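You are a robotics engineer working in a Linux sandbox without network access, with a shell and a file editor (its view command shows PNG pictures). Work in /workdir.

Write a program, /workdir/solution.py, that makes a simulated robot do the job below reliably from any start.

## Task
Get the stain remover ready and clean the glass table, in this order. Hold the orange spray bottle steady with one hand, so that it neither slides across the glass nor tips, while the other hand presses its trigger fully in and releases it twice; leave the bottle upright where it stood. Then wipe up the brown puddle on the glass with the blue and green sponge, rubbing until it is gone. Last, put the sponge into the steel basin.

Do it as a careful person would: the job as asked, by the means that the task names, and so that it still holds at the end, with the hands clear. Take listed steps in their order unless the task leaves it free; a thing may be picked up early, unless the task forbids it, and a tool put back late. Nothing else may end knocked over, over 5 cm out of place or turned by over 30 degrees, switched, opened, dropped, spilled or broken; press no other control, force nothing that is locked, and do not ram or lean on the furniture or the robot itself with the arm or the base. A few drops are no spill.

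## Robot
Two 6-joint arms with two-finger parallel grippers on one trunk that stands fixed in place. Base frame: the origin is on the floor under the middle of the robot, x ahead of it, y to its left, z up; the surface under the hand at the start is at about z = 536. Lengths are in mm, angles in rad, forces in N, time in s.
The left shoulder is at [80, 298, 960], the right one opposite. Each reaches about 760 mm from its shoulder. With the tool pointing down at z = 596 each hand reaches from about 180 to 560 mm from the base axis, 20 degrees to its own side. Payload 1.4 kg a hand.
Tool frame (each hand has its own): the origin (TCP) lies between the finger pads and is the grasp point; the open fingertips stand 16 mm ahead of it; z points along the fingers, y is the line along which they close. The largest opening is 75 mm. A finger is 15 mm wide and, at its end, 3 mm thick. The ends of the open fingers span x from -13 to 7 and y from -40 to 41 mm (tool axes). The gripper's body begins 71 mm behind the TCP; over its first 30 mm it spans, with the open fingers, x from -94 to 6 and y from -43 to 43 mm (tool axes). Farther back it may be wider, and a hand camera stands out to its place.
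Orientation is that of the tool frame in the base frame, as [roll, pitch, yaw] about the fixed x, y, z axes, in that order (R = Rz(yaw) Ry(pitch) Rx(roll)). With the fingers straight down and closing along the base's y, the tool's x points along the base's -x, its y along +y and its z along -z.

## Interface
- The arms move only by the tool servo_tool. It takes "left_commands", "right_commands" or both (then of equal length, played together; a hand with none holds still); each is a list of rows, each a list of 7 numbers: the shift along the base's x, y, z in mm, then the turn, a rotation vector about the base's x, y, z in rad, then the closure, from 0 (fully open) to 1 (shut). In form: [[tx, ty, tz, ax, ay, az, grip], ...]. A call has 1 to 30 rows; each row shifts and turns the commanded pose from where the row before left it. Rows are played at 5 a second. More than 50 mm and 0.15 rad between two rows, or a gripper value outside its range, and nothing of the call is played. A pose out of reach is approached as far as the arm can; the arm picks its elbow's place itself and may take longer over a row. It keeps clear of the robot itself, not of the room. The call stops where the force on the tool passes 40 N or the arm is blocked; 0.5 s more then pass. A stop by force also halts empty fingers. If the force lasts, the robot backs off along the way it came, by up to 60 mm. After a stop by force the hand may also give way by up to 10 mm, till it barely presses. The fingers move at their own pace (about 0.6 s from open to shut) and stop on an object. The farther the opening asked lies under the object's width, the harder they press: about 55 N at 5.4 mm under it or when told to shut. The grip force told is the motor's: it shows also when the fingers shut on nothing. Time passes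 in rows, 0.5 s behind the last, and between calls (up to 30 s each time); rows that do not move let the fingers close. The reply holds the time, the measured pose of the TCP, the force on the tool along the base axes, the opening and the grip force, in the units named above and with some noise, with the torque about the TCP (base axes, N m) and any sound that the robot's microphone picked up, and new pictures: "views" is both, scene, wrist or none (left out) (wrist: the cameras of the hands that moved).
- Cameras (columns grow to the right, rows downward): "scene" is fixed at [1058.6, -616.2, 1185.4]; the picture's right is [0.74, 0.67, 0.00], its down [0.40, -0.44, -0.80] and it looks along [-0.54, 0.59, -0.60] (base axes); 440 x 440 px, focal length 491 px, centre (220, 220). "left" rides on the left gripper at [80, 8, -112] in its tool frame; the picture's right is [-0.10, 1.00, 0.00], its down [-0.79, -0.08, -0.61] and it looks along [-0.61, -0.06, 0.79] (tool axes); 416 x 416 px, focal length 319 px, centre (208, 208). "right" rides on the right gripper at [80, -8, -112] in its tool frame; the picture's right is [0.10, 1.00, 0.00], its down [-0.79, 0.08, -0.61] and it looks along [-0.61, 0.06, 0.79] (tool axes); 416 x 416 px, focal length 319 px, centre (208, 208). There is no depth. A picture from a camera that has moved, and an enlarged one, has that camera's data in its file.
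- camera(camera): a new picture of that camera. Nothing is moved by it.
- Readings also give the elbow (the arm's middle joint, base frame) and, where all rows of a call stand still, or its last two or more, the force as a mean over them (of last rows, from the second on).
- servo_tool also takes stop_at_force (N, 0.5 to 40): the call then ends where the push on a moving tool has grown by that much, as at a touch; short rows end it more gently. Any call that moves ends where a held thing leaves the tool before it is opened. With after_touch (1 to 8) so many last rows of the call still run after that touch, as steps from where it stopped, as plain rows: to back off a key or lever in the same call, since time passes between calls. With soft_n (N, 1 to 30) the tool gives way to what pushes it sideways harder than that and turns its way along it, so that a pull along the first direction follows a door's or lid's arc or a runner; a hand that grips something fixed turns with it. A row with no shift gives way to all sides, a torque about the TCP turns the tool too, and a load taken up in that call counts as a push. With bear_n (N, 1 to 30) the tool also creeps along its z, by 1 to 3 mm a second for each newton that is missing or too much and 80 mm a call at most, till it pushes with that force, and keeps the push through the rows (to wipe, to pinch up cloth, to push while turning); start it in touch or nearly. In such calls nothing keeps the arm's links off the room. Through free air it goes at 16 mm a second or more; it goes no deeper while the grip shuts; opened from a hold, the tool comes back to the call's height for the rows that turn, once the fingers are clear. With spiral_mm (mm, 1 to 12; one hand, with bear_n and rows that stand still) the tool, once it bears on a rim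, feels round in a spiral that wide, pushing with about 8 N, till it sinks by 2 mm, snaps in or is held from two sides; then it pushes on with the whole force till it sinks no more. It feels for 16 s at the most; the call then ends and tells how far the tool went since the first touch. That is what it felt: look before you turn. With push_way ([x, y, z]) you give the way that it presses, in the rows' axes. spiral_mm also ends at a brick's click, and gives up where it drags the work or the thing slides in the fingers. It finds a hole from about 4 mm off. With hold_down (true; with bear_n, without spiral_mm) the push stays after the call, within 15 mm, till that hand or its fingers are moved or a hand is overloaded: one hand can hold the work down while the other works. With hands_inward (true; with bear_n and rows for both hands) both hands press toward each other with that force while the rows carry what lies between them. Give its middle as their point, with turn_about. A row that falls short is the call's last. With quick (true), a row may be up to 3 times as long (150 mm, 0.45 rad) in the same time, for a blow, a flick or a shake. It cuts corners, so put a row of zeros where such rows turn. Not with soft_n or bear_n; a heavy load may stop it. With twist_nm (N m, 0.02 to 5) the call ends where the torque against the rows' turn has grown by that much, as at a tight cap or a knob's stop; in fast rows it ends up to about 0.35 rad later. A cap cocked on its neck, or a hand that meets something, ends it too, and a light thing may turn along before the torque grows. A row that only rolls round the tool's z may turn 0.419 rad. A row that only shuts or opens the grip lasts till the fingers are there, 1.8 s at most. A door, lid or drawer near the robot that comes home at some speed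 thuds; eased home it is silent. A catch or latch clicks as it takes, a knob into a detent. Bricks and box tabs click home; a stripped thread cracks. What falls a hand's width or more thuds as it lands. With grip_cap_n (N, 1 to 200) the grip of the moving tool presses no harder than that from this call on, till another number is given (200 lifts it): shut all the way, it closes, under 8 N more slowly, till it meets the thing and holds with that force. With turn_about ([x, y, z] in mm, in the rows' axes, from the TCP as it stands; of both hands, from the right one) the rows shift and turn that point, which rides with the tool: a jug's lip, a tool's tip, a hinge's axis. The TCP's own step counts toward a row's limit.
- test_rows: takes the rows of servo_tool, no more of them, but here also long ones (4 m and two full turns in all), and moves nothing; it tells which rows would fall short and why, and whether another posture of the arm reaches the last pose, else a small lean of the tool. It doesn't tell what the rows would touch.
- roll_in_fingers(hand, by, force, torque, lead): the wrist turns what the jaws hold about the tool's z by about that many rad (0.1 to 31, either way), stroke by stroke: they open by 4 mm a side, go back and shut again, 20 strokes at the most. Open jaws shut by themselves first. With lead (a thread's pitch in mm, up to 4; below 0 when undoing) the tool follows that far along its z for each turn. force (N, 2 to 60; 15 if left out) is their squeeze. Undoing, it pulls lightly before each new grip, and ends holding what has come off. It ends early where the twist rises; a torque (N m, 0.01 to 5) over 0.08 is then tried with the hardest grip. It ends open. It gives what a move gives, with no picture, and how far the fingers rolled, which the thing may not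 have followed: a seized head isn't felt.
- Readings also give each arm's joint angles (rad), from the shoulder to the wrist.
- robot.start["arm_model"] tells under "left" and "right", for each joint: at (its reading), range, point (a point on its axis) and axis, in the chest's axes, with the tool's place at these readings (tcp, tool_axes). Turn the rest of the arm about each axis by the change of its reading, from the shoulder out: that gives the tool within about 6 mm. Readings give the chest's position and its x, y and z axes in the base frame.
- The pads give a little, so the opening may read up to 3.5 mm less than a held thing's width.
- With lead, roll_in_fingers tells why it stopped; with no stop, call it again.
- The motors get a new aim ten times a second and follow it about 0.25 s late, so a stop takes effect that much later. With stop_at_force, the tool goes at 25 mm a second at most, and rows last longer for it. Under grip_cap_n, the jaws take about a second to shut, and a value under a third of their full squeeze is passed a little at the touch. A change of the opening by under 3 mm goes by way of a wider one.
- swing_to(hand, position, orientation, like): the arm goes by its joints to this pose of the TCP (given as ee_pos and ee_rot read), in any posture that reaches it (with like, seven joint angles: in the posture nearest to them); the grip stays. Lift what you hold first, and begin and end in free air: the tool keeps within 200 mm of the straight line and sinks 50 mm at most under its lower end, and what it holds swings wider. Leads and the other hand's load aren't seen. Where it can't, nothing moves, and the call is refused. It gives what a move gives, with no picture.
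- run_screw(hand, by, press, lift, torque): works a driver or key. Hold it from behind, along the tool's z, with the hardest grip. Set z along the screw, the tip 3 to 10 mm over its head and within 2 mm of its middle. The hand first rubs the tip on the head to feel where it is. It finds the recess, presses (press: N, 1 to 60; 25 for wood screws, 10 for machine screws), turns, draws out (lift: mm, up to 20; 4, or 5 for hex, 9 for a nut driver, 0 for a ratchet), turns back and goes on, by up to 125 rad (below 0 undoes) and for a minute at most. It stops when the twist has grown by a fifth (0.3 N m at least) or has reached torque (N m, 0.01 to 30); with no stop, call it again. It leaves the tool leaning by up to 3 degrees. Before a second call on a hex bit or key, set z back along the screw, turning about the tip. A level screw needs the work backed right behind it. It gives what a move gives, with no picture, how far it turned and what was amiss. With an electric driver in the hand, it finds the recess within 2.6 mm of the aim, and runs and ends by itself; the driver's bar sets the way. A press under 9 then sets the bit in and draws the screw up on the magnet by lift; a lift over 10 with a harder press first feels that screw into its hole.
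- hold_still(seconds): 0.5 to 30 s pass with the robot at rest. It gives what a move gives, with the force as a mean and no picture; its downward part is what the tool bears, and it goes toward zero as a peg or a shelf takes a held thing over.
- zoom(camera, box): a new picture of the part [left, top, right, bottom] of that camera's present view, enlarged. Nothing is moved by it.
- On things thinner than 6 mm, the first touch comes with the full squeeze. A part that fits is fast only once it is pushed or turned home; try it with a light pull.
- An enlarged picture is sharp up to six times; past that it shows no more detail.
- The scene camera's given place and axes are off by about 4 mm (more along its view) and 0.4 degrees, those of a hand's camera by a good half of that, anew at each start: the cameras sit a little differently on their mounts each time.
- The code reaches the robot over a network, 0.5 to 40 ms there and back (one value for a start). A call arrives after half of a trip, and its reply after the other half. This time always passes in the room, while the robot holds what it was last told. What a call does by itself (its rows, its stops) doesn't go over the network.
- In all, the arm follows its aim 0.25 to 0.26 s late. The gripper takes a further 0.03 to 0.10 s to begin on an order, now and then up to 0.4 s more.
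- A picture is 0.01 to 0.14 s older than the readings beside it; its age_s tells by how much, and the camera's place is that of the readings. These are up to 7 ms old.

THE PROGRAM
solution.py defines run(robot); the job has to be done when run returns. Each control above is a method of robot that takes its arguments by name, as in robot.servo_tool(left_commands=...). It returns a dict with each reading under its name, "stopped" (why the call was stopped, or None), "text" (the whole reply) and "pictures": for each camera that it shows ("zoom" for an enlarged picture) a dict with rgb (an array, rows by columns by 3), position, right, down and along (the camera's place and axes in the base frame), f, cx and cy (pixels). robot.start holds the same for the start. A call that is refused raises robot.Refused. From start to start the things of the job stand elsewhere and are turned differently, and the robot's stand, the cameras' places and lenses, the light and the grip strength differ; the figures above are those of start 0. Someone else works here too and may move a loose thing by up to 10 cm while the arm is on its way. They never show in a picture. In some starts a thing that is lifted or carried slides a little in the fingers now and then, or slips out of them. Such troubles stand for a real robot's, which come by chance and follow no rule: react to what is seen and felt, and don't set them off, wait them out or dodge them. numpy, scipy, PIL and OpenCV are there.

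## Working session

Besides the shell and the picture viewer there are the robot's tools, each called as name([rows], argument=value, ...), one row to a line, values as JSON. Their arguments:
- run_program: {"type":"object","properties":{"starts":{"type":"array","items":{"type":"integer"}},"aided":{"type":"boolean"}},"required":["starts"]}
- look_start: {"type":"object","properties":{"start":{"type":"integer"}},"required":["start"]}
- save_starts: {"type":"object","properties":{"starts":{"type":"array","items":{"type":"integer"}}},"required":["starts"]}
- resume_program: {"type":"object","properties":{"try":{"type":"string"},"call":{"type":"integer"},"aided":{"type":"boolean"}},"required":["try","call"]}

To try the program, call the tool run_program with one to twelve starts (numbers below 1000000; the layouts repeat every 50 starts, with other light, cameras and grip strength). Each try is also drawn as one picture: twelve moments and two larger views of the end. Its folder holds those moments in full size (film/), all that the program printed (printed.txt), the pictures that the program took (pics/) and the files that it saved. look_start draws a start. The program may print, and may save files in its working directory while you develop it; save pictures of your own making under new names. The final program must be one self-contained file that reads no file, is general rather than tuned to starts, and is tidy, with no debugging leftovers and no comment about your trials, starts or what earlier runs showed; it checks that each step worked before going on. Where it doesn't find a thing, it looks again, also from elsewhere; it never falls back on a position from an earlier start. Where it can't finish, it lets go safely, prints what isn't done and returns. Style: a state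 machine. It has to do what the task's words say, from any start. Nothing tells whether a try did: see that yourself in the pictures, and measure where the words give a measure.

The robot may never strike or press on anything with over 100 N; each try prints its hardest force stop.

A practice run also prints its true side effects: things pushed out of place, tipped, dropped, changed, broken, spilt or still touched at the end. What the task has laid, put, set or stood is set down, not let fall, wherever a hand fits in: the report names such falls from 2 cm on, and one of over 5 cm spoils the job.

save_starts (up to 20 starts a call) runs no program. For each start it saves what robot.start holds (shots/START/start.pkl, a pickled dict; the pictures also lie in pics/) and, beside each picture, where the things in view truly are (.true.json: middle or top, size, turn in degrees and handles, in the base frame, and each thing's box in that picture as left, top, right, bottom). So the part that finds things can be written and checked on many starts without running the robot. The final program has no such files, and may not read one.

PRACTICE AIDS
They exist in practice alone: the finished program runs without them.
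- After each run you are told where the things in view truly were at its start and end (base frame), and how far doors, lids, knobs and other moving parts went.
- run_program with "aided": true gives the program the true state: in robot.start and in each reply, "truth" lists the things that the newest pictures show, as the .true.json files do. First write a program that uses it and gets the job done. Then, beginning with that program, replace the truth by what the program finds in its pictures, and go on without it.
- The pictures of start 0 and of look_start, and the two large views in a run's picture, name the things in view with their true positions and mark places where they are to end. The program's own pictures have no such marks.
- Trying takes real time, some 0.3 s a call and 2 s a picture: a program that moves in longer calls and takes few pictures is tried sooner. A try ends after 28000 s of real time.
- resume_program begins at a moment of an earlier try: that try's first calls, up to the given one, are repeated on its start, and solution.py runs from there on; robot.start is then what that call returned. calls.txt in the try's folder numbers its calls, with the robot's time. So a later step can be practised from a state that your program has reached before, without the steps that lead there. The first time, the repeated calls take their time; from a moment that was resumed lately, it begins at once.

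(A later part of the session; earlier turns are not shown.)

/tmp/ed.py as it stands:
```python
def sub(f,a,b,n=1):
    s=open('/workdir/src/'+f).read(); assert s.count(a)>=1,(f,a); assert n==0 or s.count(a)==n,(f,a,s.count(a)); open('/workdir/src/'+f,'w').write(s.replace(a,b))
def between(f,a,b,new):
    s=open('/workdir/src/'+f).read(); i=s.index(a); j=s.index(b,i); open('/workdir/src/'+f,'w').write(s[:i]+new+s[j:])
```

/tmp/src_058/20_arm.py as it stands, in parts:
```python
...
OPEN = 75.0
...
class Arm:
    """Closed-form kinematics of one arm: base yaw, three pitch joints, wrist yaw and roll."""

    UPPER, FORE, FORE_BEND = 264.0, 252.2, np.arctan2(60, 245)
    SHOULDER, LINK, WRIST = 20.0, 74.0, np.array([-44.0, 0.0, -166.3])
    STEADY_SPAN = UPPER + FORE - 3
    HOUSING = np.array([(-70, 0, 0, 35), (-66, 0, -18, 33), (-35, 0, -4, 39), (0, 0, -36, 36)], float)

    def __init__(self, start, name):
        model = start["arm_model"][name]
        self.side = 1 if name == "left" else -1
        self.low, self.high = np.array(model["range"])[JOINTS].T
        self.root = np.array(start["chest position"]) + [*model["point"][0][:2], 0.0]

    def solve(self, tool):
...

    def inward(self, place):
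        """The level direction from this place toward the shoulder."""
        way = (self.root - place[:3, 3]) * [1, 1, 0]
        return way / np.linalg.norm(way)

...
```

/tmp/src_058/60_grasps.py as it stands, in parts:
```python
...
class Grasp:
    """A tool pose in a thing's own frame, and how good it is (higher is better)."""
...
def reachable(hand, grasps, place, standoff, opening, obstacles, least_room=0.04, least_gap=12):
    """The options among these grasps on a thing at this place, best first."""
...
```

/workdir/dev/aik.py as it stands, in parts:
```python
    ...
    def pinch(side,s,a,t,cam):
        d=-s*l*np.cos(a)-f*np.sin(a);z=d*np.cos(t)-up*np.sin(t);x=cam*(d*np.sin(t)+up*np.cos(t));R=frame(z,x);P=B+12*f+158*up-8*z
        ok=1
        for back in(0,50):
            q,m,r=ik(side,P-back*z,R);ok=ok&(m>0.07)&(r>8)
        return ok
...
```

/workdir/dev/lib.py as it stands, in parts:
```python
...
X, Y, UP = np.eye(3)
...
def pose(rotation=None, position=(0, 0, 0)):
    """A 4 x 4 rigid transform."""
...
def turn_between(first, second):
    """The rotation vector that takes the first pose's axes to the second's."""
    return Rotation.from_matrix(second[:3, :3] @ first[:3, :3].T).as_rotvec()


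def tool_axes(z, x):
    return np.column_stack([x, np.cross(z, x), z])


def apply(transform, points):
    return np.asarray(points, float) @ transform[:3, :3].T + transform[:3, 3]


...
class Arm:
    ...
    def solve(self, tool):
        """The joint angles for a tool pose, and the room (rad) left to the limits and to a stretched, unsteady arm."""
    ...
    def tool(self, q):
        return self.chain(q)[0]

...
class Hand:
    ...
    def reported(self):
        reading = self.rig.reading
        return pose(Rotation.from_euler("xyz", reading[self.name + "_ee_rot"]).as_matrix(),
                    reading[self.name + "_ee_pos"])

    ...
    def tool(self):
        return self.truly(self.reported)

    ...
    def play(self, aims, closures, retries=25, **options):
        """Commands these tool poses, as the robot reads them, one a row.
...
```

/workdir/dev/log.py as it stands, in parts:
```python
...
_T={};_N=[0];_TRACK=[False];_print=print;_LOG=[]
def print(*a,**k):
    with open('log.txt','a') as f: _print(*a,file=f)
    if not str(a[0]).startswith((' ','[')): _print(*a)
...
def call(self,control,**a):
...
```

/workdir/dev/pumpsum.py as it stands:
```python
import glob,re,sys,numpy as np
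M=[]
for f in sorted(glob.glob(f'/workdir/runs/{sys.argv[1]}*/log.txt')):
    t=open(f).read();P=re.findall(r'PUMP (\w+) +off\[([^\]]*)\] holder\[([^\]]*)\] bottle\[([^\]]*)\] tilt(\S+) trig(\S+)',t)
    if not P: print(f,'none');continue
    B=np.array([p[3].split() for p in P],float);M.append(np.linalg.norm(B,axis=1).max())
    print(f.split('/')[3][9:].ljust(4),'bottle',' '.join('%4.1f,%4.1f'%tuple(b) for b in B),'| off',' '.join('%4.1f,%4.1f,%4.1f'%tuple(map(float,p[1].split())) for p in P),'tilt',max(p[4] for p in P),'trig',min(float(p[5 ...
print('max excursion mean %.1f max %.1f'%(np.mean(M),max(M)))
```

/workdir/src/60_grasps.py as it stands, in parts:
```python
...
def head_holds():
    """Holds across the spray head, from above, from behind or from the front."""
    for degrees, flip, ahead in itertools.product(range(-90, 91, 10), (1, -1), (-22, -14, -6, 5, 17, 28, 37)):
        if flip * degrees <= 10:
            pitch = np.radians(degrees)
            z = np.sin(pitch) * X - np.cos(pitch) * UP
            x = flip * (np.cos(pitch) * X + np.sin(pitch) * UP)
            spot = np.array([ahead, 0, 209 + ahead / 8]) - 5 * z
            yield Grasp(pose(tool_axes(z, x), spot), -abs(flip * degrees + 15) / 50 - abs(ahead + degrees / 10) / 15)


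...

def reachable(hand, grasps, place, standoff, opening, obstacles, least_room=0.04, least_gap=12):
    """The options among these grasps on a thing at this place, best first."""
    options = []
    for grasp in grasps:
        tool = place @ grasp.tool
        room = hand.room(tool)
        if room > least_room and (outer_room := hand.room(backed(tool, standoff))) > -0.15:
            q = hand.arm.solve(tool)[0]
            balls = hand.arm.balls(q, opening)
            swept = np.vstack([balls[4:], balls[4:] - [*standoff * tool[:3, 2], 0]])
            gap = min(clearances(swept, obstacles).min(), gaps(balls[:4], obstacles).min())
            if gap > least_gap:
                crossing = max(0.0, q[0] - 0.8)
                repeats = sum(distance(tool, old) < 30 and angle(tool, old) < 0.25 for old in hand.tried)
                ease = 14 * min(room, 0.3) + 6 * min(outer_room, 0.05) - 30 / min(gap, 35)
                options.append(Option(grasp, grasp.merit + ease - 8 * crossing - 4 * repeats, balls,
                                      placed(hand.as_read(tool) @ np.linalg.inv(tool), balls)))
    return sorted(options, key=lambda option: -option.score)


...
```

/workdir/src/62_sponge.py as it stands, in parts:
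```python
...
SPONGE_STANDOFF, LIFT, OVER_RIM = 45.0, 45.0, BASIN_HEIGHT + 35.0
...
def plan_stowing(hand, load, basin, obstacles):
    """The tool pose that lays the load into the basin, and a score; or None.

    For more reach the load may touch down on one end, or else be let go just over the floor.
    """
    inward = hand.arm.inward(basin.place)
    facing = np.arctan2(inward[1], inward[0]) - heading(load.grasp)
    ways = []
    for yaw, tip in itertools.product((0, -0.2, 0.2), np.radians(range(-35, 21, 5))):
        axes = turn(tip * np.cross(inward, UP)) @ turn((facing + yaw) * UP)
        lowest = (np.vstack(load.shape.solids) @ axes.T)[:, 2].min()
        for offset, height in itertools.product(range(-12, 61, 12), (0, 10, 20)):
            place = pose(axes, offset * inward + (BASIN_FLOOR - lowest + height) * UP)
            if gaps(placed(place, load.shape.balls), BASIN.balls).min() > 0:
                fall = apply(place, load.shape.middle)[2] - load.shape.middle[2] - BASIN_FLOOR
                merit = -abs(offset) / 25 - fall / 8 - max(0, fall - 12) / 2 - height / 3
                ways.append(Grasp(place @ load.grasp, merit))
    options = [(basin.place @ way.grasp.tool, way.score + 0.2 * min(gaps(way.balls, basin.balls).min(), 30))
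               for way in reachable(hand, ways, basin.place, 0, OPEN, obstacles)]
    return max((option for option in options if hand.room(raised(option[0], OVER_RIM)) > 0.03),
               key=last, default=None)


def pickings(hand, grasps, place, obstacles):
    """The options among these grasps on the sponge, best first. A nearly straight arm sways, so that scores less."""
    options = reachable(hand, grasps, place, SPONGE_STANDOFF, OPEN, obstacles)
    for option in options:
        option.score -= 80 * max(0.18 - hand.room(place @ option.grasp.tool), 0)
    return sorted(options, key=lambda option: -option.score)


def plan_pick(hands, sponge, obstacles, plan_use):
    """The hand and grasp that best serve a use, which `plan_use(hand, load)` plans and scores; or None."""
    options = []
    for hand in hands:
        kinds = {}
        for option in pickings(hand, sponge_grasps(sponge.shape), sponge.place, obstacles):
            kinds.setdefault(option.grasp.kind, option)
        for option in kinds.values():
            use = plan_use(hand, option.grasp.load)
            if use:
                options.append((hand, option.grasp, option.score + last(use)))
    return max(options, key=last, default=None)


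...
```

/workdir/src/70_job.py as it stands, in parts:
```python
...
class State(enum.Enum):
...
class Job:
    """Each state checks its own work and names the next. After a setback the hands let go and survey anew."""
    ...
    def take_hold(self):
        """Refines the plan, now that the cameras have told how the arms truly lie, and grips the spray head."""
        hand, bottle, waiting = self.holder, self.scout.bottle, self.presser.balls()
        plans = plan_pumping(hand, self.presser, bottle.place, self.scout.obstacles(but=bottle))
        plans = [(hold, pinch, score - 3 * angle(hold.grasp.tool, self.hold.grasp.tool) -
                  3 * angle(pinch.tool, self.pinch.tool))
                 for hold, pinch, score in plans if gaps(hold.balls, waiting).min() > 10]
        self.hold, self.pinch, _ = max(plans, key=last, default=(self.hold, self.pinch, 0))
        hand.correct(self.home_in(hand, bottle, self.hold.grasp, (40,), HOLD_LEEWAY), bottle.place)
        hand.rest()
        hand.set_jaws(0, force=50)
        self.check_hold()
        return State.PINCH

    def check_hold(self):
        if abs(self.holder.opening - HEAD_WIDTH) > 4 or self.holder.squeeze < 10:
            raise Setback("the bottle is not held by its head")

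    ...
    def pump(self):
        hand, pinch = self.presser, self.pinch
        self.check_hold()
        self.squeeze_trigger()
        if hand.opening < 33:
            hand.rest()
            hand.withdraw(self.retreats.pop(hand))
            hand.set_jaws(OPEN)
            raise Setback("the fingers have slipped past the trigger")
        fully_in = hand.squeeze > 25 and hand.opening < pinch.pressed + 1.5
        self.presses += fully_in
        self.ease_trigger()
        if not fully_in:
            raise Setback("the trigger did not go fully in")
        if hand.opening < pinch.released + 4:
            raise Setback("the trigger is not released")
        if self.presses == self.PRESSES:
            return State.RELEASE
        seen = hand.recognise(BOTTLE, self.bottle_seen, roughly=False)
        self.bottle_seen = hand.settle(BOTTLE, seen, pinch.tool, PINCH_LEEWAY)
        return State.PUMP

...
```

View /workdir/runs/062_start221/film.png

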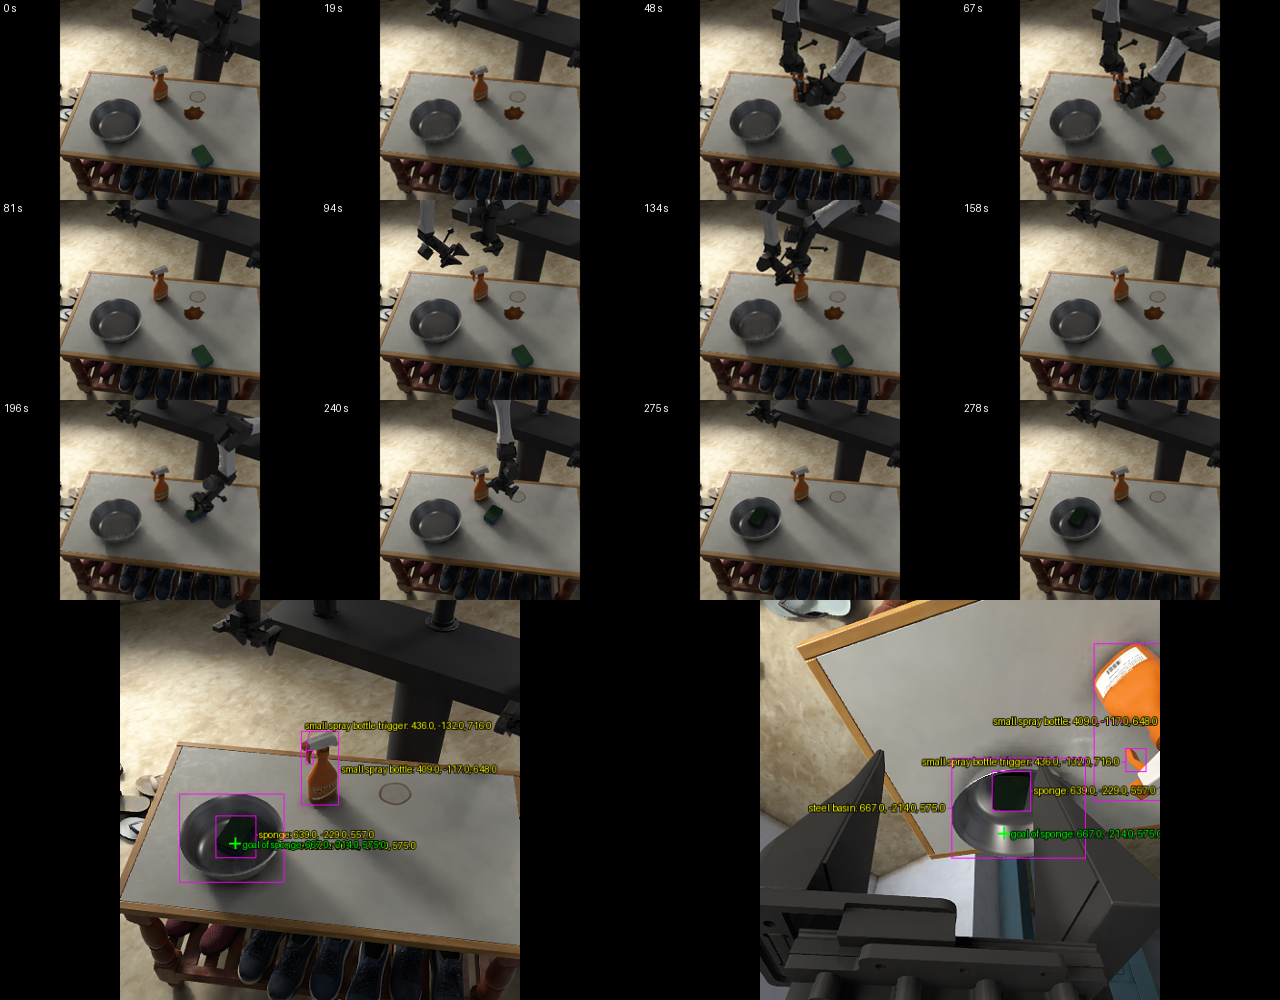

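```bash
cd /workdir; awk '$1>=219 && $1<=233' runs/062_start221/moves.txt | cut -c1-280; grep -l "hold_down\|bear_n=" runs/*/solution.py | tr '\n' ' '; echo; cat dev/pumplog.py dev/ps2.sh; grep -h "^     trigger" runs/0[3-6]*/log.txt | awk '$3>20 && $6!="None" {printf "%.1f %s %s\n",$2-$5,$6,$3}' | sort -n | awk '{printf "%s/%s  ",$1,$2}'
```

```text
220 right 18 sum [ 173.1 -221.3   65.8] [  1.6 -13.5  11.6] from [482.8 -11.9 598.9] pos [655.5, -230.8, 672.4] rot [-3.108, 0.618, -2.986] q [0.12, 1.346, 0.0, 0.986, 0.192, 1.583, -0.028] F [-2.3, 0.7, 2.3] 38.2 7.7 
224 right 11 sum [  -2.6    0.1 -103. ] [ 0.3  0.2 -0.4] from [ 655.4 -233.   665.1] pos [652.3, -232.0, 565.9] rot [-3.113, 0.6, -2.988] q [0.119, 1.724, 0.0, 0.63, 0.187, 1.58, -0.028] F [-8.8, -0.7, 5.7] 38.2 7.3 
225 right 3 sum [  2.8  -0.1 -12.2] [ 0.1 -0.9  0. ] from [ 651.3 -233.2  561. ] pos [653.0, -232.5, 549.6] rot [-3.115, 0.609, -2.99] q [0.117, 1.812, 0.0, 0.52, 0.201, 1.578, -0.028] F [0.5, 0.7, 2.0] 38.2 7.3 
226 right 1 sum [-1.1  0.8  0.8] [-0.3  0.7 -0. ] from [ 654.1 -233.3  548.8] pos [651.3, -232.8, 544.7] rot [-3.114, 0.609, -2.99] q [0.117, 1.826, 0.0, 0.51, 0.197, 1.578, -0.03] F [-1.3, 0.8, 1.1] 38.2 7.7 
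227 right 3 sum [0. 0. 0.] [0. 0. 0.] from [ 653.  -232.5  549.6] pos [654.3, -232.1, 547.1] rot [-3.115, 0.616, -2.988] q [0.117, 1.829, 0.0, 0.494, 0.201, 1.576, -0.03] F [7.1, 1.6, -4.6] 75.5 0.0 
228 right 12 sum [  2.9   0.6 116.2] [ 0.1 -0.7  0.1] from [ 653.  -232.5  549.6] pos [647.6, -231.3, 652.0] rot [-3.12, 0.607, -2.986] q [0.119, 1.374, 0.0, 1.012, 0.147, 1.571, -0.03] F [-5.2, -0.7, 1.1] 75.5 0.1 stopped in row 12 (right hand): the arm was blocked; the commande
233 right 16 sum [-319.9  -99.4  249.5] [-1.5 34.6 -8.9] from [ 647.6 -231.3  652. ] pos [331.8, -330.5, 901.0] rot [-3.138, 0.007, 3.138] q [-0.096, 0.211, 0.0, 1.909, 1.014, 1.574, -0.091] F [6.1, 0.6, -0.2] 75.5 0.1 
runs/015_start13/solution.py runs/016_start13/solution.py runs/016_start15/solution.py runs/016_start19/solution.py runs/016_start23/solution.py runs/025_start1/solution.py runs/025_start20/solution.py runs/025_start25/solution.py runs/025_start5/solution.py 

_B0=[]
def _st(self):
    for c in ('scene',self.presser.name):
        self.rig.call('camera',camera=c)
    b=_T['small spray bottle'];t=_T['small spray bottle trigger']
    return np.array([self.holder.reported[:3,3],self.presser.reported[:3,3],b['centre'],t['centre']]),b
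def work_trigger(self,widths,spans):
    R=self.scout.bottle.place[:3,:3];a,_=_st(self);o=self.presser.opening;q0=self.holder.q;p0=self.presser.q
    _wt(self,widths,spans)
    b,B=_st(self);d=(b-a)@R;p=self.pinch
    want=(self.bottle_seen@shifted(p.tool,(spans[-1]-p.released)/2*p.across)-self.presser.tool)[:3,3]@-R
    if not _B0: _B0.append(a[2])
    F=lambda h:np.array(self.rig.reading[h.name+'_contact_force'])@R
    print(f" PUMP {'in ' if widths[-1]<40 else 'out'} off{want} holder{d[0]} bottle{((b[2]-_B0[0])@R)[:2]} tilt{B['tilt']} trig{_T['small spray bottle trigger'].get('now')} open{self.presser.opening} ({p.released:.0f},{p.pressed:.0f}) Fp{F(self.presser)}")
Job.work_trigger=work_trigger
def find_puddle(self):
    print(' find_puddle');return State.DONE
Job.find_puddle=find_puddle
python3 dev/pumpsum.py $1 | cut -c1-200; for d in runs/$1*; do echo $d $(grep "^     home" $d/log.txt | sed -n 2p | sed 's/.*\] (/(/') $(grep "PUMP in" $d/log.txt | sed 's/.*open//;s/Fp.*//') $(grep "miss" $d/log.txt | sed -n 2p); done; date
-10.6/20.0  -10.5/19.3  -10.2/20.0  -8.1/20.0  -7.1/20.0  -6.1/20.0  -6.0/20.0  -6.0/20.0  -5.3/20.0  -4.5/20.0  -4.2/20.0  -3.8/20.0  -3.8/20.0  -3.8/20.0  -3.7/20.0  -3.7/20.0  -3.5/20.0  -3.4/20.0  -3.3/20.0  -3.3/20.0  -3.2/20.0  -3.2/20.0  -3.2/20.0  -3.0/20.0  -3.0/20.0  -2.9/20.0  -2.9/20.0  -2.9/20.0  -2.9/20.0  -2.8/20.0  -2.8/20.0  -2.7/20.0  -2.7/20.0  -2.7/20.0  -2.7/20.0  -2.6/20.0  -2.6/20.0  -2.6/20.0  -2.5/20.0  -2.5/20.0  -2.4/20.0  -2.4/20.0  -2.4/20.0  -2.3/20.0  -2.3/20.0  -2.2/20.0  -2.2/20.0  -2.2/20.0  -2.2/20.0  -2.2/20.0  -2.2/20.0  -2.2/20.0  -2.1/20.0  -2.1/20.0  -2.1/20.0  -2.1/20.0  -2.1/20.0  -1.9/20.0  -1.9/20.0  -1.9/20.0  -1.8/20.0  -1.8/20.0  -1.7/20.0  -1.7/20.0  -1.7/20.0  -1.7/20.0  -1.7/20.0  -1.7/20.0  -1.6/20.0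  -1.6/20.0  -1.6/20.0  -1.6/20.0  -1.6/20.0  -1.5/20.0  -1.5/20.0  -1.5/20.0  -1.5/20.0  -1.5/20.0  -1.4/20.0  -1.4/20.0  -1.4/20.0  -1.4/20.0  -1.3/20.0  -1.3/20.0  -1.3/20.0  -1.3/20.0  -1.1/20.0  -1.1/20.0  -1.1/20.0  -1.0/20.0  -0.9/20.0  -0.9/20.0  -0.9/20.0  -0.9/20.0  -0.9/20.0  -0.9/20.0  -0.8/20.0  -0.8/20.0  -0.8/20.0  -0.8/20.0  -0.7/20.0  -0.7/20.0  -0.7/20.0  -0.7/20.0  -0.6/20.0  -0.6/20.0  -0.6/20.0  -0.6/20.0  -0.6/20.0  -0.5/20.0  -0.5/20.0  -0.5/20.0  -0.4/20.0  -0.4/20.0  -0.4/20.0  -0.3/20.0  -0.3/20.0  -0.3/20.0  -0.3/20.0  -0.2/20.0  -0.1/20.0  -0.1/20.0  -0.1/20.0  -0.1/20.0  0.0/20.0  0.0/20.0  0.0/20.0  0.1/20.0  0.2/20.0  0.2/20.0  0.3/20.0  0.3/20.0  0.3/20.0  0.3/20.0  0.4/20.0  0.4/20.0  0.5/20.0  0.5/20.0  0.5/20.0  0.6/20.0  0.8/20.0  0.8/20.0  0.9/20.0  1.1/20.0  1.1/20.0  1.2/20.0  1.2/20.0  1.2/20.0  
```

```bash
cd /workdir; grep -n -A14 "def take_hold" $(ls runs/0[0-4]*/solution.py) | grep -i "down\|bear\|raised\|UP" | head -20; ls dev
```

```text
a.png
aik.py
chatter.py
clear.py
common.py
cover.py
creep.py
exp_close.py
exp_fric.py
exp_grip.py
exp_grip2.py
exp_joint.py
exp_meet.py
exp_noise.py
exp_pump.py
exp_pump2.py
exp_self.py
exp_servo.py
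exp_slow.py
exp_sync.py
exp_var.py
exp_wipe.py
exp_zoom.py
fault.py
fing.py
ik0.py
kin.py
lib.py
log.py
mktab.py
overlay.py
pics.py
plan0.py
ps2.sh
pstat.py
puddles.pkl
pumplog.py
pumpsum.py
shape.py
showfit.py
t.py
t1.py
t2.py
t21.py
t22.py
tab-1.pkl
tab1.pkl
tall.py
tcast.py
tcast2.py
tcast3.py
tcast4.py
terr.py
tfind.py
tfind2.py
tfind3.py
tmeet.py
tmoved.py
tpark.py
tpinch.py
tpinch2.py
tplan.py
tpump.py
tpump2.py
troute.py
tseat.py
tsee.py
tstain.py
tstowroute.py
ttab.py
ttight.py
twipe2.py
tz2.py
tzoom.py
u.py
wstat.py
```

```bash
cd /workdir; grep -n -B8 -A6 "hold_down\|bear_n=" runs/025_start1/solution.py | head -60; grep -n -B3 -A3 "hold_down\|bear_n=" runs/016_start13/solution.py | head -40; for d in runs/025*; do echo $d; cut -c1-250 $d/printed.txt | grep -v "fit \|see \|rim " | head -30; done; cat dev/pumpsum.py dev/creep.py
```

```text
946-        self.travel_to_first([goal], obstacles)
947-
948-    def rest(self):
949-        """Aims each joint where it is, so that its friction holds it either way."""
950-        self.play([self.reported], [self.closure])
951-
952-    def bear_down(self, force):
953-        """Presses what the hand holds onto the table, and keeps that up till the hand is moved again."""
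954:        self.play([self.command] * 8, [self.closure] * 8, bear_n=force, push_way=[0, 0, -1], hold_down=True)
955-
956-    def set_jaws(self, opening, force=None):
957-        options, rows = ({}, 3) if force is None else ({"grip_cap_n": force}, 7)
958-        self.play([self.command] * rows, [closure_for(opening)] * rows, **options)
959-
960-    def check_mount(self, picture):
896-        v=View(robot.start['pictures']['scene']);u=v.project(c);r=130*v.focal/v.depth(c)
897-        rig.call('zoom',camera='scene',box=[*map(float,u-r),*map(float,u+r)]);print(sp(rig.reading))
898-    def rub(rows):
899:        r=rig.call('servo_tool',left_commands=[[*map(float,x),0,0,0,h.closure] for x in rows],bear_n=F,push_way=[0,0,-1])
900-        print(h.tool[:3,3],np.degrees(turn_between(W@G,h.tool)),r['left_contact_force'],h.opening,h.squeeze,r['stopped'],end=' ')
901-    rub([0*UP]*8);print()
902-    rub([y*15]*7);zoom()
runs/025_start1
Setback while taking hold of the bottle: the hands do not both reach the bottle
Setback while taking hold of the bottle: the hands do not both reach the bottle
Setback while taking hold of the bottle: the hands do not both reach the bottle
Setback while taking hold of the bottle: the hands do not both reach the bottle
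Not done: the trigger is not pressed twice; the puddle is not gone; the sponge is not in the basin.
runs/025_start20
Not done: the bottle has not stayed in its place; the puddle is not gone; the sponge is not in the basin.
runs/025_start25
Setback while letting go of the bottle: the left arm fell short
Not done: the puddle is not gone; the sponge is not in the basin.
runs/025_start5
Setback while taking hold of the bottle: the hands do not both reach the bottle
Setback while taking hold of the bottle: the hands do not both reach the bottle
Setback while taking hold of the bottle: the hands do not both reach the bottle
Setback while taking hold of the bottle: the hands do not both reach the bottle
Not done: the trigger is not pressed twice; the puddle is not gone; the sponge is not in the basin.
import glob,re,sys,numpy as np
M=[]
for f in sorted(glob.glob(f'/workdir/runs/{sys.argv[1]}*/log.txt')):
    t=open(f).read();P=re.findall(r'PUMP (\w+) +off\[([^\]]*)\] holder\[([^\]]*)\] bottle\[([^\]]*)\] tilt(\S+) trig(\S+)',t)
    if not P: print(f,'none');continue
    B=np.array([p[3].split() for p in P],float);M.append(np.linalg.norm(B,axis=1).max())
    print(f.split('/')[3][9:].ljust(4),'bottle',' '.join('%4.1f,%4.1f'%tuple(b) for b in B),'| off',' '.join('%4.1f,%4.1f,%4.1f'%tuple(map(float,p[1].split())) for p in P),'tilt',max(p[4] for p in P),'trig',min(float(p[5]) for p in P if p[0]=='in'),t.count('Setback') or '')
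print('max excursion mean %.1f max %.1f'%(np.mean(M),max(M)))
import glob,re,sys,numpy as np
np.set_printoptions(suppress=True,precision=0,linewidth=220)
for f in sorted(sum((glob.glob(f'/workdir/runs/{p}*/log.txt') for p in sys.argv[1:]),[])):
    t=open(f).read().split('find_puddle')[0]
    P=[np.array(m[1] and m[1].split(',') or m[2].split(','),float)[:2] for m in re.finditer(r'B\[([^\]]*)\]|trigger .* \[([^\]]*)\]',t)]
    y=re.search(r'B\[[^\]]*\] (\S+)',t)
    if not y: continue
    a=np.radians(float(y[1])+180);R=np.array([[np.cos(a),np.sin(a)],[-np.sin(a),np.cos(a)]])
    h=re.findall(r'home (\w+) \[([^\]]*)\] z (\[[^\]]*\]) (\(.*\))?',t)
    print(f.split('/')[3][4:].ljust(8),' '.join('%3.0f,%2.0f'%tuple(R@(p-P[0])) for p in P[1:]),'|',h[0][0][0],h[0][2],h[1][3] if len(h)>1 else '')
```

```bash
cd /workdir; PYTHONPATH=/tmp python3 - <<'E'
from ed import sub
sub('70_job.py','hand.opening < pinch.pressed + 1.5','hand.opening < pinch.pressed + 3')
E
cat > dev/exp_bear.py <<'E'

_K=np.array([80,80,80,20,10,10.])
def _jac(arm,q,point):
    T=arm.tool(q);loc=apply(np.linalg.inv(T),point);J=[]
    for s in 1e-5*np.eye(6):
        T2=arm.tool(q+s);J.append([*(apply(T2,loc)-point)/1e-5/1000,*turn_between(T,T2)/1e-5])
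    return np.array(J).T
_th=Job.take_hold
def take_hold(self):
    s=_th(self);h=self.holder;q=h.q
    def show(tag):
        self.rig.call('camera',camera='scene');r=self.rig.call('hold_still',seconds=1.0)
        w=np.array([*r[h.name+'_contact_force'],*r[h.name+'_ft_torque']]);J=_jac(h.arm,h.q,h.reported[:3,3]);dq=h.q-h.arm.solve(h.command)[0];b=_T['small spray bottle']
        print(' BEAR',tag,'w',w.tolist(),'tau',(J.T@w).round(2).tolist(),'dq',(dq*1000).round(1).tolist(),'moved',h.reported[:3,3]-h.arm.tool(q)[:3,3],b['centre'],b['tilt'])
    show('before')
    if _FORCE:
        J=_jac(h.arm,q,self.scout.bottle.place[:3,3]-h.shift+(h.twist.T-np.eye(3))@(-210*UP))
        dq=-_FORCE*J[2]/_K
        h.play([h.arm.tool(q+dq*k) for k in (0.3,0.6,1,1)],[h.closure]*4);show('after')
    return s
Job.take_hold=take_hold
E
echo "_FORCE=14" > /tmp/f.py; ./build.sh src/[0-9]* dev/log.py dev/pumplog.py dev/exp_bear.py /tmp/f.py
```

```text
(no output)
```

run_program(starts=[217,160,60,167,224,210], aided=true)

```text
start 217: the program ran to its end; ended at 89 s after 92 calls; force stops 0; side effects: sponge was laid on the spill, not wiped over it; picture: runs/063_start217/film.png
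truly, at the start (base frame, mm): small spray bottle middle [541.0, 5.0, 648.0], turned -124.0 degrees; small spray bottle trigger middle [559.0, 30.0, 716.0], turned to -0.0 degrees (shut 0.0, open 20.0); sponge middle [508.0, 403.0, 552.0]; steel basin middle [632.0, -209.0, 575.0], turned -54.0 degrees
truly, at the end (base frame, mm): small spray bottle middle [543.0, 7.0, 648.0], turned -124.0 degrees; small spray bottle trigger middle [560.0, 32.0, 716.0], turned to -0.0 degrees (shut 0.0, open 20.0); sponge middle [508.0, 403.0, 552.0]; steel basin middle [632.0, -209.0, 575.0], turned -54.0 degrees
truly, parts that move: small spray bottle trigger turns from 0 (shut) to 20 (open) degrees: -0 at the start, -0 to 20 on the way, -0 at the end
Not done: the puddle is not gone; the sponge is not in the basin.

start 160: the program ran to its end; ended at 91 s after 101 calls; force stops 0; side effects: sponge was laid on the spill, not wiped over it; picture: runs/063_start160/film.png
truly, at the start (base frame, mm): small spray bottle middle [459.0, 33.0, 648.0], turned -138.0 degrees; small spray bottle trigger middle [482.0, 53.0, 716.0], turned to -0.0 degrees (shut 0.0, open 20.0); sponge middle [560.0, 197.0, 552.0]; steel basin middle [619.0, -243.0, 575.0], turned 119.0 degrees
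truly, at the end (base frame, mm): small spray bottle middle [460.0, 34.0, 648.0], turned -138.0 degrees; small spray bottle trigger middle [483.0, 54.0, 716.0], turned to -0.0 degrees (shut 0.0, open 20.0); sponge middle [560.0, 197.0, 552.0]; steel basin middle [619.0, -243.0, 575.0], turned 119.0 degrees
truly, parts that move: small spray bottle trigger turns from 0 (shut) to 20 (open) degrees: -0 at the start, -0 to 20 on the way, -0 at the end
Not done: the puddle is not gone; the sponge is not in the basin.

start 60: the program ran to its end; ended at 87 s after 94 calls; force stops 0; side effects: sponge was laid on the spill, not wiped over it; picture: runs/063_start60/film.png
truly, at the start (base frame, mm): small spray bottle middle [459.0, 33.0, 648.0], turned -138.0 degrees; small spray bottle trigger middle [482.0, 53.0, 716.0], turned to -0.0 degrees (shut 0.0, open 20.0); sponge middle [560.0, 197.0, 552.0]; steel basin middle [619.0, -243.0, 575.0], turned 119.0 degrees
truly, at the end (base frame, mm): small spray bottle middle [460.0, 33.0, 648.0], turned -137.0 degrees; small spray bottle trigger middle [482.0, 54.0, 716.0], turned to -0.0 degrees (shut 0.0, open 20.0); sponge middle [560.0, 197.0, 552.0]; steel basin middle [619.0, -243.0, 575.0], turned 119.0 degrees
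truly, parts that move: small spray bottle trigger turns from 0 (shut) to 20 (open) degrees: -0 at the start, -0 to 20 on the way, -0 at the end
Not done: the puddle is not gone; the sponge is not in the basin.

start 167: the program ran to its end; ended at 100 s after 105 calls; force stops 0; side effects: sponge was laid on the spill, not wiped over it; picture: runs/063_start167/film.png
truly, at the start (base frame, mm): small spray bottle middle [541.0, 5.0, 648.0], turned -124.0 degrees; small spray bottle trigger middle [559.0, 30.0, 716.0], turned to -0.0 degrees (shut 0.0, open 20.0); sponge middle [508.0, 403.0, 552.0]; steel basin middle [632.0, -209.0, 575.0], turned -54.0 degrees
truly, at the end (base frame, mm): small spray bottle middle [542.0, 7.0, 648.0], turned -124.0 degrees; small spray bottle trigger middle [560.0, 32.0, 716.0], turned to -0.0 degrees (shut 0.0, open 20.0); sponge middle [508.0, 403.0, 552.0]; steel basin middle [632.0, -209.0, 575.0], turned -54.0 degrees
truly, parts that move: small spray bottle trigger turns from 0 (shut) to 20 (open) degrees: -0 at the start, -0 to 20 on the way, -0 at the end
Not done: the puddle is not gone; the sponge is not in the basin.

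start 224: the program ran to its end; ended at 148 s after 132 calls; force stops 0; side effects: sponge was laid on the spill, not wiped over it; picture: runs/063_start224/film.png
truly, at the start (base frame, mm): small spray bottle middle [449.0, -118.0, 648.0], turned -81.0 degrees; small spray bottle trigger middle [444.0, -88.0, 716.0], turned to -0.0 degrees (shut 0.0, open 20.0); sponge middle [540.0, 151.0, 552.0]; steel basin middle [659.0, -270.0, 575.0], turned -125.0 degrees
truly, at the end (base frame, mm): small spray bottle middle [449.0, -117.0, 648.0], turned -79.0 degrees; small spray bottle trigger middle [443.0, -87.0, 716.0], turned to -0.0 degrees (shut 0.0, open 20.0); sponge middle [540.0, 151.0, 552.0]; steel basin middle [659.0, -270.0, 575.0], turned -125.0 degrees
truly, parts that move: small spray bottle trigger turns from 0 (shut) to 20 (open) degrees: -0 at the start, -0 to 20 on the way, -0 at the end
Setback while taking hold of the bottle: the right hand does not see the orange thing where it was
Not done: the puddle is not gone; the sponge is not in the basin.

start 210: the program ran to its end; ended at 85 s after 91 calls; force stops 0; side effects: sponge was laid on the spill, not wiped over it; picture: runs/063_start210/film.png
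truly, at the start (base frame, mm): small spray bottle middle [459.0, 33.0, 648.0], turned -138.0 degrees; small spray bottle trigger middle [482.0, 53.0, 716.0], turned to -0.0 degrees (shut 0.0, open 20.0); sponge middle [560.0, 197.0, 552.0]; steel basin middle [619.0, -243.0, 575.0], turned 119.0 degrees
truly, at the end (base frame, mm): small spray bottle middle [459.0, 33.0, 648.0], turned -137.0 degrees; small spray bottle trigger middle [481.0, 54.0, 716.0], turned to -0.0 degrees (shut 0.0, open 20.0); sponge middle [560.0, 197.0, 552.0]; steel basin middle [619.0, -243.0, 575.0], turned 119.0 degrees
truly, parts that move: small spray bottle trigger turns from 0 (shut) to 20 (open) degrees: -0 at the start, -0 to 20 on the way, -0 at the end
Not done: the puddle is not gone; the sponge is not in the basin.
```

```bash
cd /workdir; grep -h "BEAR" runs/063*/log.txt; bash dev/ps2.sh 063; grep -h PUMP runs/063_start{217,160,167}/log.txt; grep -B8 Setback runs/063_start224/log.txt | cut -c1-200
```

```text
 BEAR before w [-0.5, 0.1, 0.9, -0.04, 0.02, -0.01] tau [0.19, -0.33, -0.08, 0.08, -0.05, 0.03] dq [-3.1, -0.6, -0.1, 2.9, -1.7, -2.0] moved [-0. -0. -0.] [458.0, 33.0, 648.0] 0
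 BEAR after w [-2.9, -3.3, 13.7, 0.14, 0.08, 0.03] tau [-0.3, -5.73, -2.1, 0.4, -0.15, 0.03] dq [1.2, -79.7, -50.3, -39.8, -21.4, 5.6] moved [-1.4 -1.1 -3.5] [458.0, 33.0, 648.0] 0
 BEAR before w [0.2, -0.3, -0.2, 0.01, -0.06, 0.04] tau [-0.16, 0.04, -0.02, -0.03, 0.04, -0.07] dq [0.8, 0.7, -2.0, 3.3, 0.9, 0.6] moved [ 0.  0. -0.] [542.0, 5.0, 648.0] 0
 BEAR after w [-0.4, -0.4, 13.0, -0.23, 0.36, 0.1] tau [0.03, -6.29, -3.43, -1.64, -0.52, 0.12] dq [-0.5, -89.3, -42.5, -141.8, -51.2, 5.3] moved [-1.8 -2.7 -4.4] [541.0, 5.0, 648.0] 0
 BEAR before w [3.0, 2.6, 0.3, -0.06, 0.07, -0.03] tau [0.0, -0.88, -1.41, -0.87, 0.0, 0.03] dq [2.1, -0.3, -3.0, 1.2, 1.9, 0.1] moved [-0. -0. -0.] [459.0, 32.0, 648.0] 0
 BEAR after w [3.1, 2.0, 12.5, -0.24, 0.29, -0.02] tau [-0.25, -6.47, -4.31, -1.1, -0.01, 0.03] dq [0.2, -85.6, -39.6, -49.2, -19.8, 4.4] moved [-1.4 -1.9 -3.3] [459.0, 32.0, 648.0] 0
 BEAR before w [-0.4, -0.8, -1.4, 0.01, -0.13, 0.02] tau [-0.24, 0.76, 0.57, 0.22, 0.11, -0.11] dq [-1.3, 0.3, -0.5, 1.6, -4.2, -0.3] moved [ 0. -0.  0.] [542.0, 4.0, 648.0] 0
 BEAR after w [-2.5, -2.1, 14.7, -0.12, 0.15, -0.01] tau [-0.27, -6.88, -3.23, -1.75, -0.56, 0.11] dq [0.8, -85.3, -53.6, -131.7, -57.3, 8.6] moved [-1.5 -0.8 -4.6] [542.0, 5.0, 648.0] 0
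 BEAR before w [1.7, 0.5, -0.3, 0.01, -0.01, 0.01] tau [-0.08, -0.26, -0.62, -0.45, 0.02, -0.09] dq [0.9, 0.7, -5.9, 4.4, -0.2, 4.9] moved [0. 0. 0.] [450.0, -118.0, 648.0] 0
 BEAR after w [-3.5, -0.9, 12.2, 0.23, -0.21, -0.02] tau [0.21, -4.47, -1.38, 0.74, -0.44, 0.11] dq [0.6, -66.6, -35.6, 22.0, -39.2, 7.9] moved [-0.6 -1.3 -0.6] [450.0, -118.0, 648.0] 0
 BEAR before w [-0.3, -0.2, 0.5, 0.05, -0.02, 0.0] tau [0.02, -0.21, -0.05, 0.01, -0.04, 0.01] dq [0.2, 0.4, 2.3, -2.7, 0.3, -1.7] moved [-0.  0.  0.] [458.0, 33.0, 648.0] 0
 BEAR after w [-1.7, -1.3, 14.2, 0.16, 0.09, 0.0] tau [0.05, -6.46, -3.05, -0.2, -0.3, 0.1] dq [1.1, -81.7, -47.9, -45.9, -19.8, 5.0] moved [-1.2 -1.2 -3.4] [458.0, 33.0, 648.0] 0
160  bottle -0.1, 1.4  0.7, 0.7  0.7, 0.7  1.4, 0.1 | off -1.3, 0.7,-1.9 -0.9, 3.5,-1.1  0.4, 5.7,-6.3  1.0, 2.4,-3.4 tilt 0 trig 20.0 
167  bottle  0.2, 1.4  0.8, 0.6  1.1, 2.0  0.8, 0.6 | off -0.2,-0.9,-1.3  1.2, 0.7,-2.2  0.5,-0.7,-1.2  1.6,-0.4,-0.5 tilt 0 trig 20.0 
210  bottle  0.6, 2.2 -0.1, 1.4 -0.1, 1.4  0.7, 0.7 | off  0.5,-0.2, 2.6  0.4, 0.5, 2.2 -0.4, 1.5,-2.2  0.1, 2.7,-0.8 tilt 0 trig 20.0 
217  bottle  1.4,-0.3  1.4,-0.3  2.2, 0.3  2.2, 0.3 | off  0.3, 0.7,-2.2  1.3, 1.7,-2.9  0.2,-1.5, 0.6  1.4, 0.7,-1.0 tilt 0 trig 20.0 
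224  bottle  1.1, 0.8  0.0, 0.0  1.1, 0.8  1.1, 0.8 | off -0.3, 2.2,-2.4  0.2, 1.1,-1.7 -0.6,-0.2, 0.6 -0.4,-0.7, 2.2 tilt 0 trig 20.0 1
60   bottle  0.0, 0.0  0.7,-0.7  0.7,-0.7  1.5,-1.4 | off  1.1, 6.0,-8.1  2.1, 2.4,-3.6  1.7, 6.3,-8.0  0.8, 3.1,-4.4 tilt 0 trig 20.0 
max excursion mean 1.9 max 2.3
runs/063_start160 (-1, 12, 28,-10) m 4.7 room0.06 gap12 45.2 (59,46) 35.3 (59,46) miss [ 0.5 -0.6 0.6] [-0.1 -0.1 -0.4]
runs/063_start167 (-1, 12, 14, -0) m 4.6 room0.08 gap14 49.4 (62,51) 49.3 (62,51) miss [ 0.3 -1.8 1.4] [ 4.5 5. -0.8]
runs/063_start210 (-1, 12, 28,-10) m 4.7 room0.12 gap11 49.0 (59,46) 44.9 (59,46) miss [-0.5 -0.7 0.2] [ 0. 0.3 -0.5]
runs/063_start217 (-1, 12, 14, -0) m 4.6 room0.09 gap15 47.9 (62,51) 50.6 (62,51) miss [ 0.5 -1. -0.2] [ 0.2 -0.1 0.1]
runs/063_start224 home right [ -7.7 0. 212.9] z [0.34, 0.0, -0.94] room0.66 gap28 46.1 (59,48) 47.5 (59,48) miss [ 1.3 0.3 -0.3] [0.6 1. 0.2]
runs/063_start60 (-1, 12, 28,-10) m 4.7 room0.08 gap10 35.5 (59,46) 35.4 (59,46) miss [1. 0.9 1.3] [-0.2 0.3 -0.2]
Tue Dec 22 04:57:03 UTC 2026
 PUMP in  off[ 0.3  0.7 -2.2] holder[ 0.3  0.2 -0.1] bottle[ 1.4 -0.3] tilt0 trig20.0 open47.9 (62,51) Fp[ 1.6 -4.   0.3]
 PUMP out off[ 1.3  1.7 -2.9] holder[ 0.3 -0.2 -0.1] bottle[ 1.4 -0.3] tilt0 trig-0.0 open74.7 (62,51) Fp[0.1 3.4 3.3]
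 PUMP in  off[ 0.2 -1.5  0.6] holder[0.2 0.6 0. ] bottle[2.2 0.3] tilt0 trig20.0 open50.6 (62,51) Fp[ 1.5 -4.1  1. ]
 PUMP out off[ 1.4  0.7 -1. ] holder[ 0.1 -0.3  0. ] bottle[2.2 0.3] tilt0 trig-0.0 open74.9 (62,51) Fp[0.5 0.6 1.8]
 PUMP in  off[-1.3  0.7 -1.9] holder[0.7 0.6 0. ] bottle[-0.1  1.4] tilt0 trig20.0 open45.2 (59,46) Fp[ 1.  -2.3  0.1]
 PUMP out off[-0.9  3.5 -1.1] holder[ 0.4 -0.3 -0.1] bottle[0.7 0.7] tilt0 trig-0.0 open74.8 (59,46) Fp[-0.2  0.3 -0.3]
 PUMP in  off[ 0.4  5.7 -6.3] holder[ 0.  -0.1  0. ] bottle[0.7 0.7] tilt0 trig20.0 open35.3 (59,46) Fp[ 0.7  0.8 -0.2]
 PUMP out off[ 1.   2.4 -3.4] holder[ 0.2 -0.2  0. ] bottle[1.4 0.1] tilt0 trig-0.0 open75.1 (59,46) Fp[0.3 0.6 0.8]
 PUMP in  off[-0.2 -0.9 -1.3] holder[0.1 0.6 0. ] bottle[0.2 1.4] tilt0 trig20.0 open49.4 (62,51) Fp[ 2.  -3.6  0. ]
 PUMP out off[ 1.2  0.7 -2.2] holder[ 0.2 -0.3  0. ] bottle[0.8 0.6] tilt0 trig-0.0 open75.1 (62,51) Fp[0.1 1.6 3.3]
 PUMP in  off[ 0.5 -0.7 -1.2] holder[0.3 0.7 0.2] bottle[1.1 2. ] tilt0 trig20.0 open49.3 (62,51) Fp[ 2.  -2.5 -0.4]
 PUMP out off[ 1.6 -0.4 -0.5] holder[-0.2 -0.8  0. ] bottle[0.8 0.6] tilt0 trig-0.0 open74.7 (62,51) Fp[-0.8  1.6  2.7]
     [15] fit orange 224 scene [ 458.4 -128.9] 0.86
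     [16] see left orange [0.71, 0.86] c0.81 d[-17.4 -13.7   0.6] r[-1.4  0.9 -1.6] rel[  8.3  36.6 177.7] sh[0. 0. 0.] tw[0. 0. 0.]
     [20] fit orange 224 scene [ 458.3 -128.9] 0.86
     [21] see right orange [0.26, 0.63] c0.66 d[-16.6  -8.9   1.4] r[-1.7  5.3  1.4] rel[  8.6  -5.3 305. ] sh[0. 0. 0.] tw[0. 0. 0.]
[21] t=33 take_hold
     home right [ 17.9   0.  216. ] z [-0.17, -0.0, -0.98]  room0.46 gap25
     [24] see right orange [0.53, 0.53] c0.47 d[-0.4 -0.5  0. ] r[-0.4  0.4  0.9] rel[ 25.7   2.6 268.2] sh[ 2.7  4.  -0.1] tw[ 1.7 -5.3 -1.4]
    bottle [ 458.3 -128.8] err[ 8.  -2.6] -0d basin [ 666. -270.] err[7. 0.] 0d sponge [546.7 145.9] err[ 6.7 -5.1] 1d B[449.0, -118.0, 648.0] -81.0 0 holder right 74.8 0.0
Setback while taking hold of the bottle: the right hand does not see the orange thing where it was
```

```bash
cd /workdir; PYTHONPATH=/tmp python3 - <<'E'
from ed import sub, between
sub('20_arm.py','''    HOUSING = np.array(''','''    STIFFNESS = np.array([80, 80, 80, 10, 10, 10]) * 1000.0
    HOUSING = np.array(''')
sub('20_arm.py','''    def inward(self, place):''','''    def bearing(self, q, point, force):
        """The aims with which the soft joints, held at these angles, push straight down over the point."""
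        local, step = apply(np.linalg.inv(self.tool(q)), point), 1e-4
        levers = np.array([apply(self.tool(q + step * joint), local)[2] - point[2] for joint in np.eye(6)]) / step
        return np.clip(q - force * levers / self.STIFFNESS, self.low, self.high)

    def inward(self, place):''')
sub('50_motion.py','''    def set_jaws(self, opening, force=None):''','''    def bear_down(self, point, force):
        """Presses what the fingers hold onto the table, over this point, till the hand is moved again."""
        aims = [self.arm.bearing(self.q, point - self.shift, share * force) for share in (0.3, 0.6, 1, 1)]
        self.play([self.arm.tool(aim) for aim in aims], [self.closure] * len(aims))

    def set_jaws(self, opening, force=None):''')
sub('70_job.py','''        self.check_hold()
        return State.PINCH
''','''        self.check_hold()
        hand.bear_down(bottle.middle, 12)
        return State.PINCH
''')
sub('70_job.py','''        """Refines the plan, now that the cameras have told how the arms truly lie, and grips the spray head."""''','''        """Refines the plan for the arms as they truly lie, grips the spray head and presses the bottle down."""''')
sub('60_grasps.py','''    """Holds across the spray head, from above, from behind or from the front."""''','''    """Holds across the spray head, from above, behind or the front. From right above, the head hides the bottle."""''')
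sub('60_grasps.py','''            yield Grasp(pose(tool_axes(z, x), spot), -abs(flip * degrees + 15) / 50 - abs(ahead + degrees / 10) / 15)
''','''            hidden = -55 < (spot + 80 * x - 140 * z)[0] < 65
            merit = -abs(flip * degrees + 15) / 50 - abs(ahead + degrees / 10) / 15 - 3 * hidden
            yield Grasp(pose(tool_axes(z, x), spot), merit)
''')
sub('60_grasps.py','''def reachable(hand, grasps, place, standoff, opening, obstacles, least_room=0.04, least_gap=12):
    """The options among these grasps on a thing at this place, best first."""''','''def reachable(hand, grasps, place, standoff, opening, obstacles, least_room=0.04, least_gap=12, ample_room=0.0):
    """The options among these grasps on a thing at this place, best first. With less than ample room, the arm sways."""''')
sub('60_grasps.py','''                ease = 14 * min(room, 0.3) + 6 * min(outer_room, 0.05) - 30 / min(gap, 35)
''','''                ease = 14 * min(room, 0.3) + 6 * min(outer_room, 0.05) - 30 / min(gap, 35)
                ease -= 80 * max(ample_room - room, 0)
''')
between('62_sponge.py','def pickings','def plan_pick','''def pickings(hand, grasps, place, obstacles):
    return reachable(hand, grasps, place, SPONGE_STANDOFF, OPEN, obstacles, ample_room=0.18)


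''')
sub('62_sponge.py','for way in reachable(hand, ways, basin.place, 0, OPEN, obstacles)]','for way in reachable(hand, ways, basin.place, 0, OPEN, obstacles, ample_room=0.13)]')
E
awk 'length>120' src/*; ./build.sh src/[0-9]* dev/log.py dev/pumplog.py
```

```text
(no output)
```

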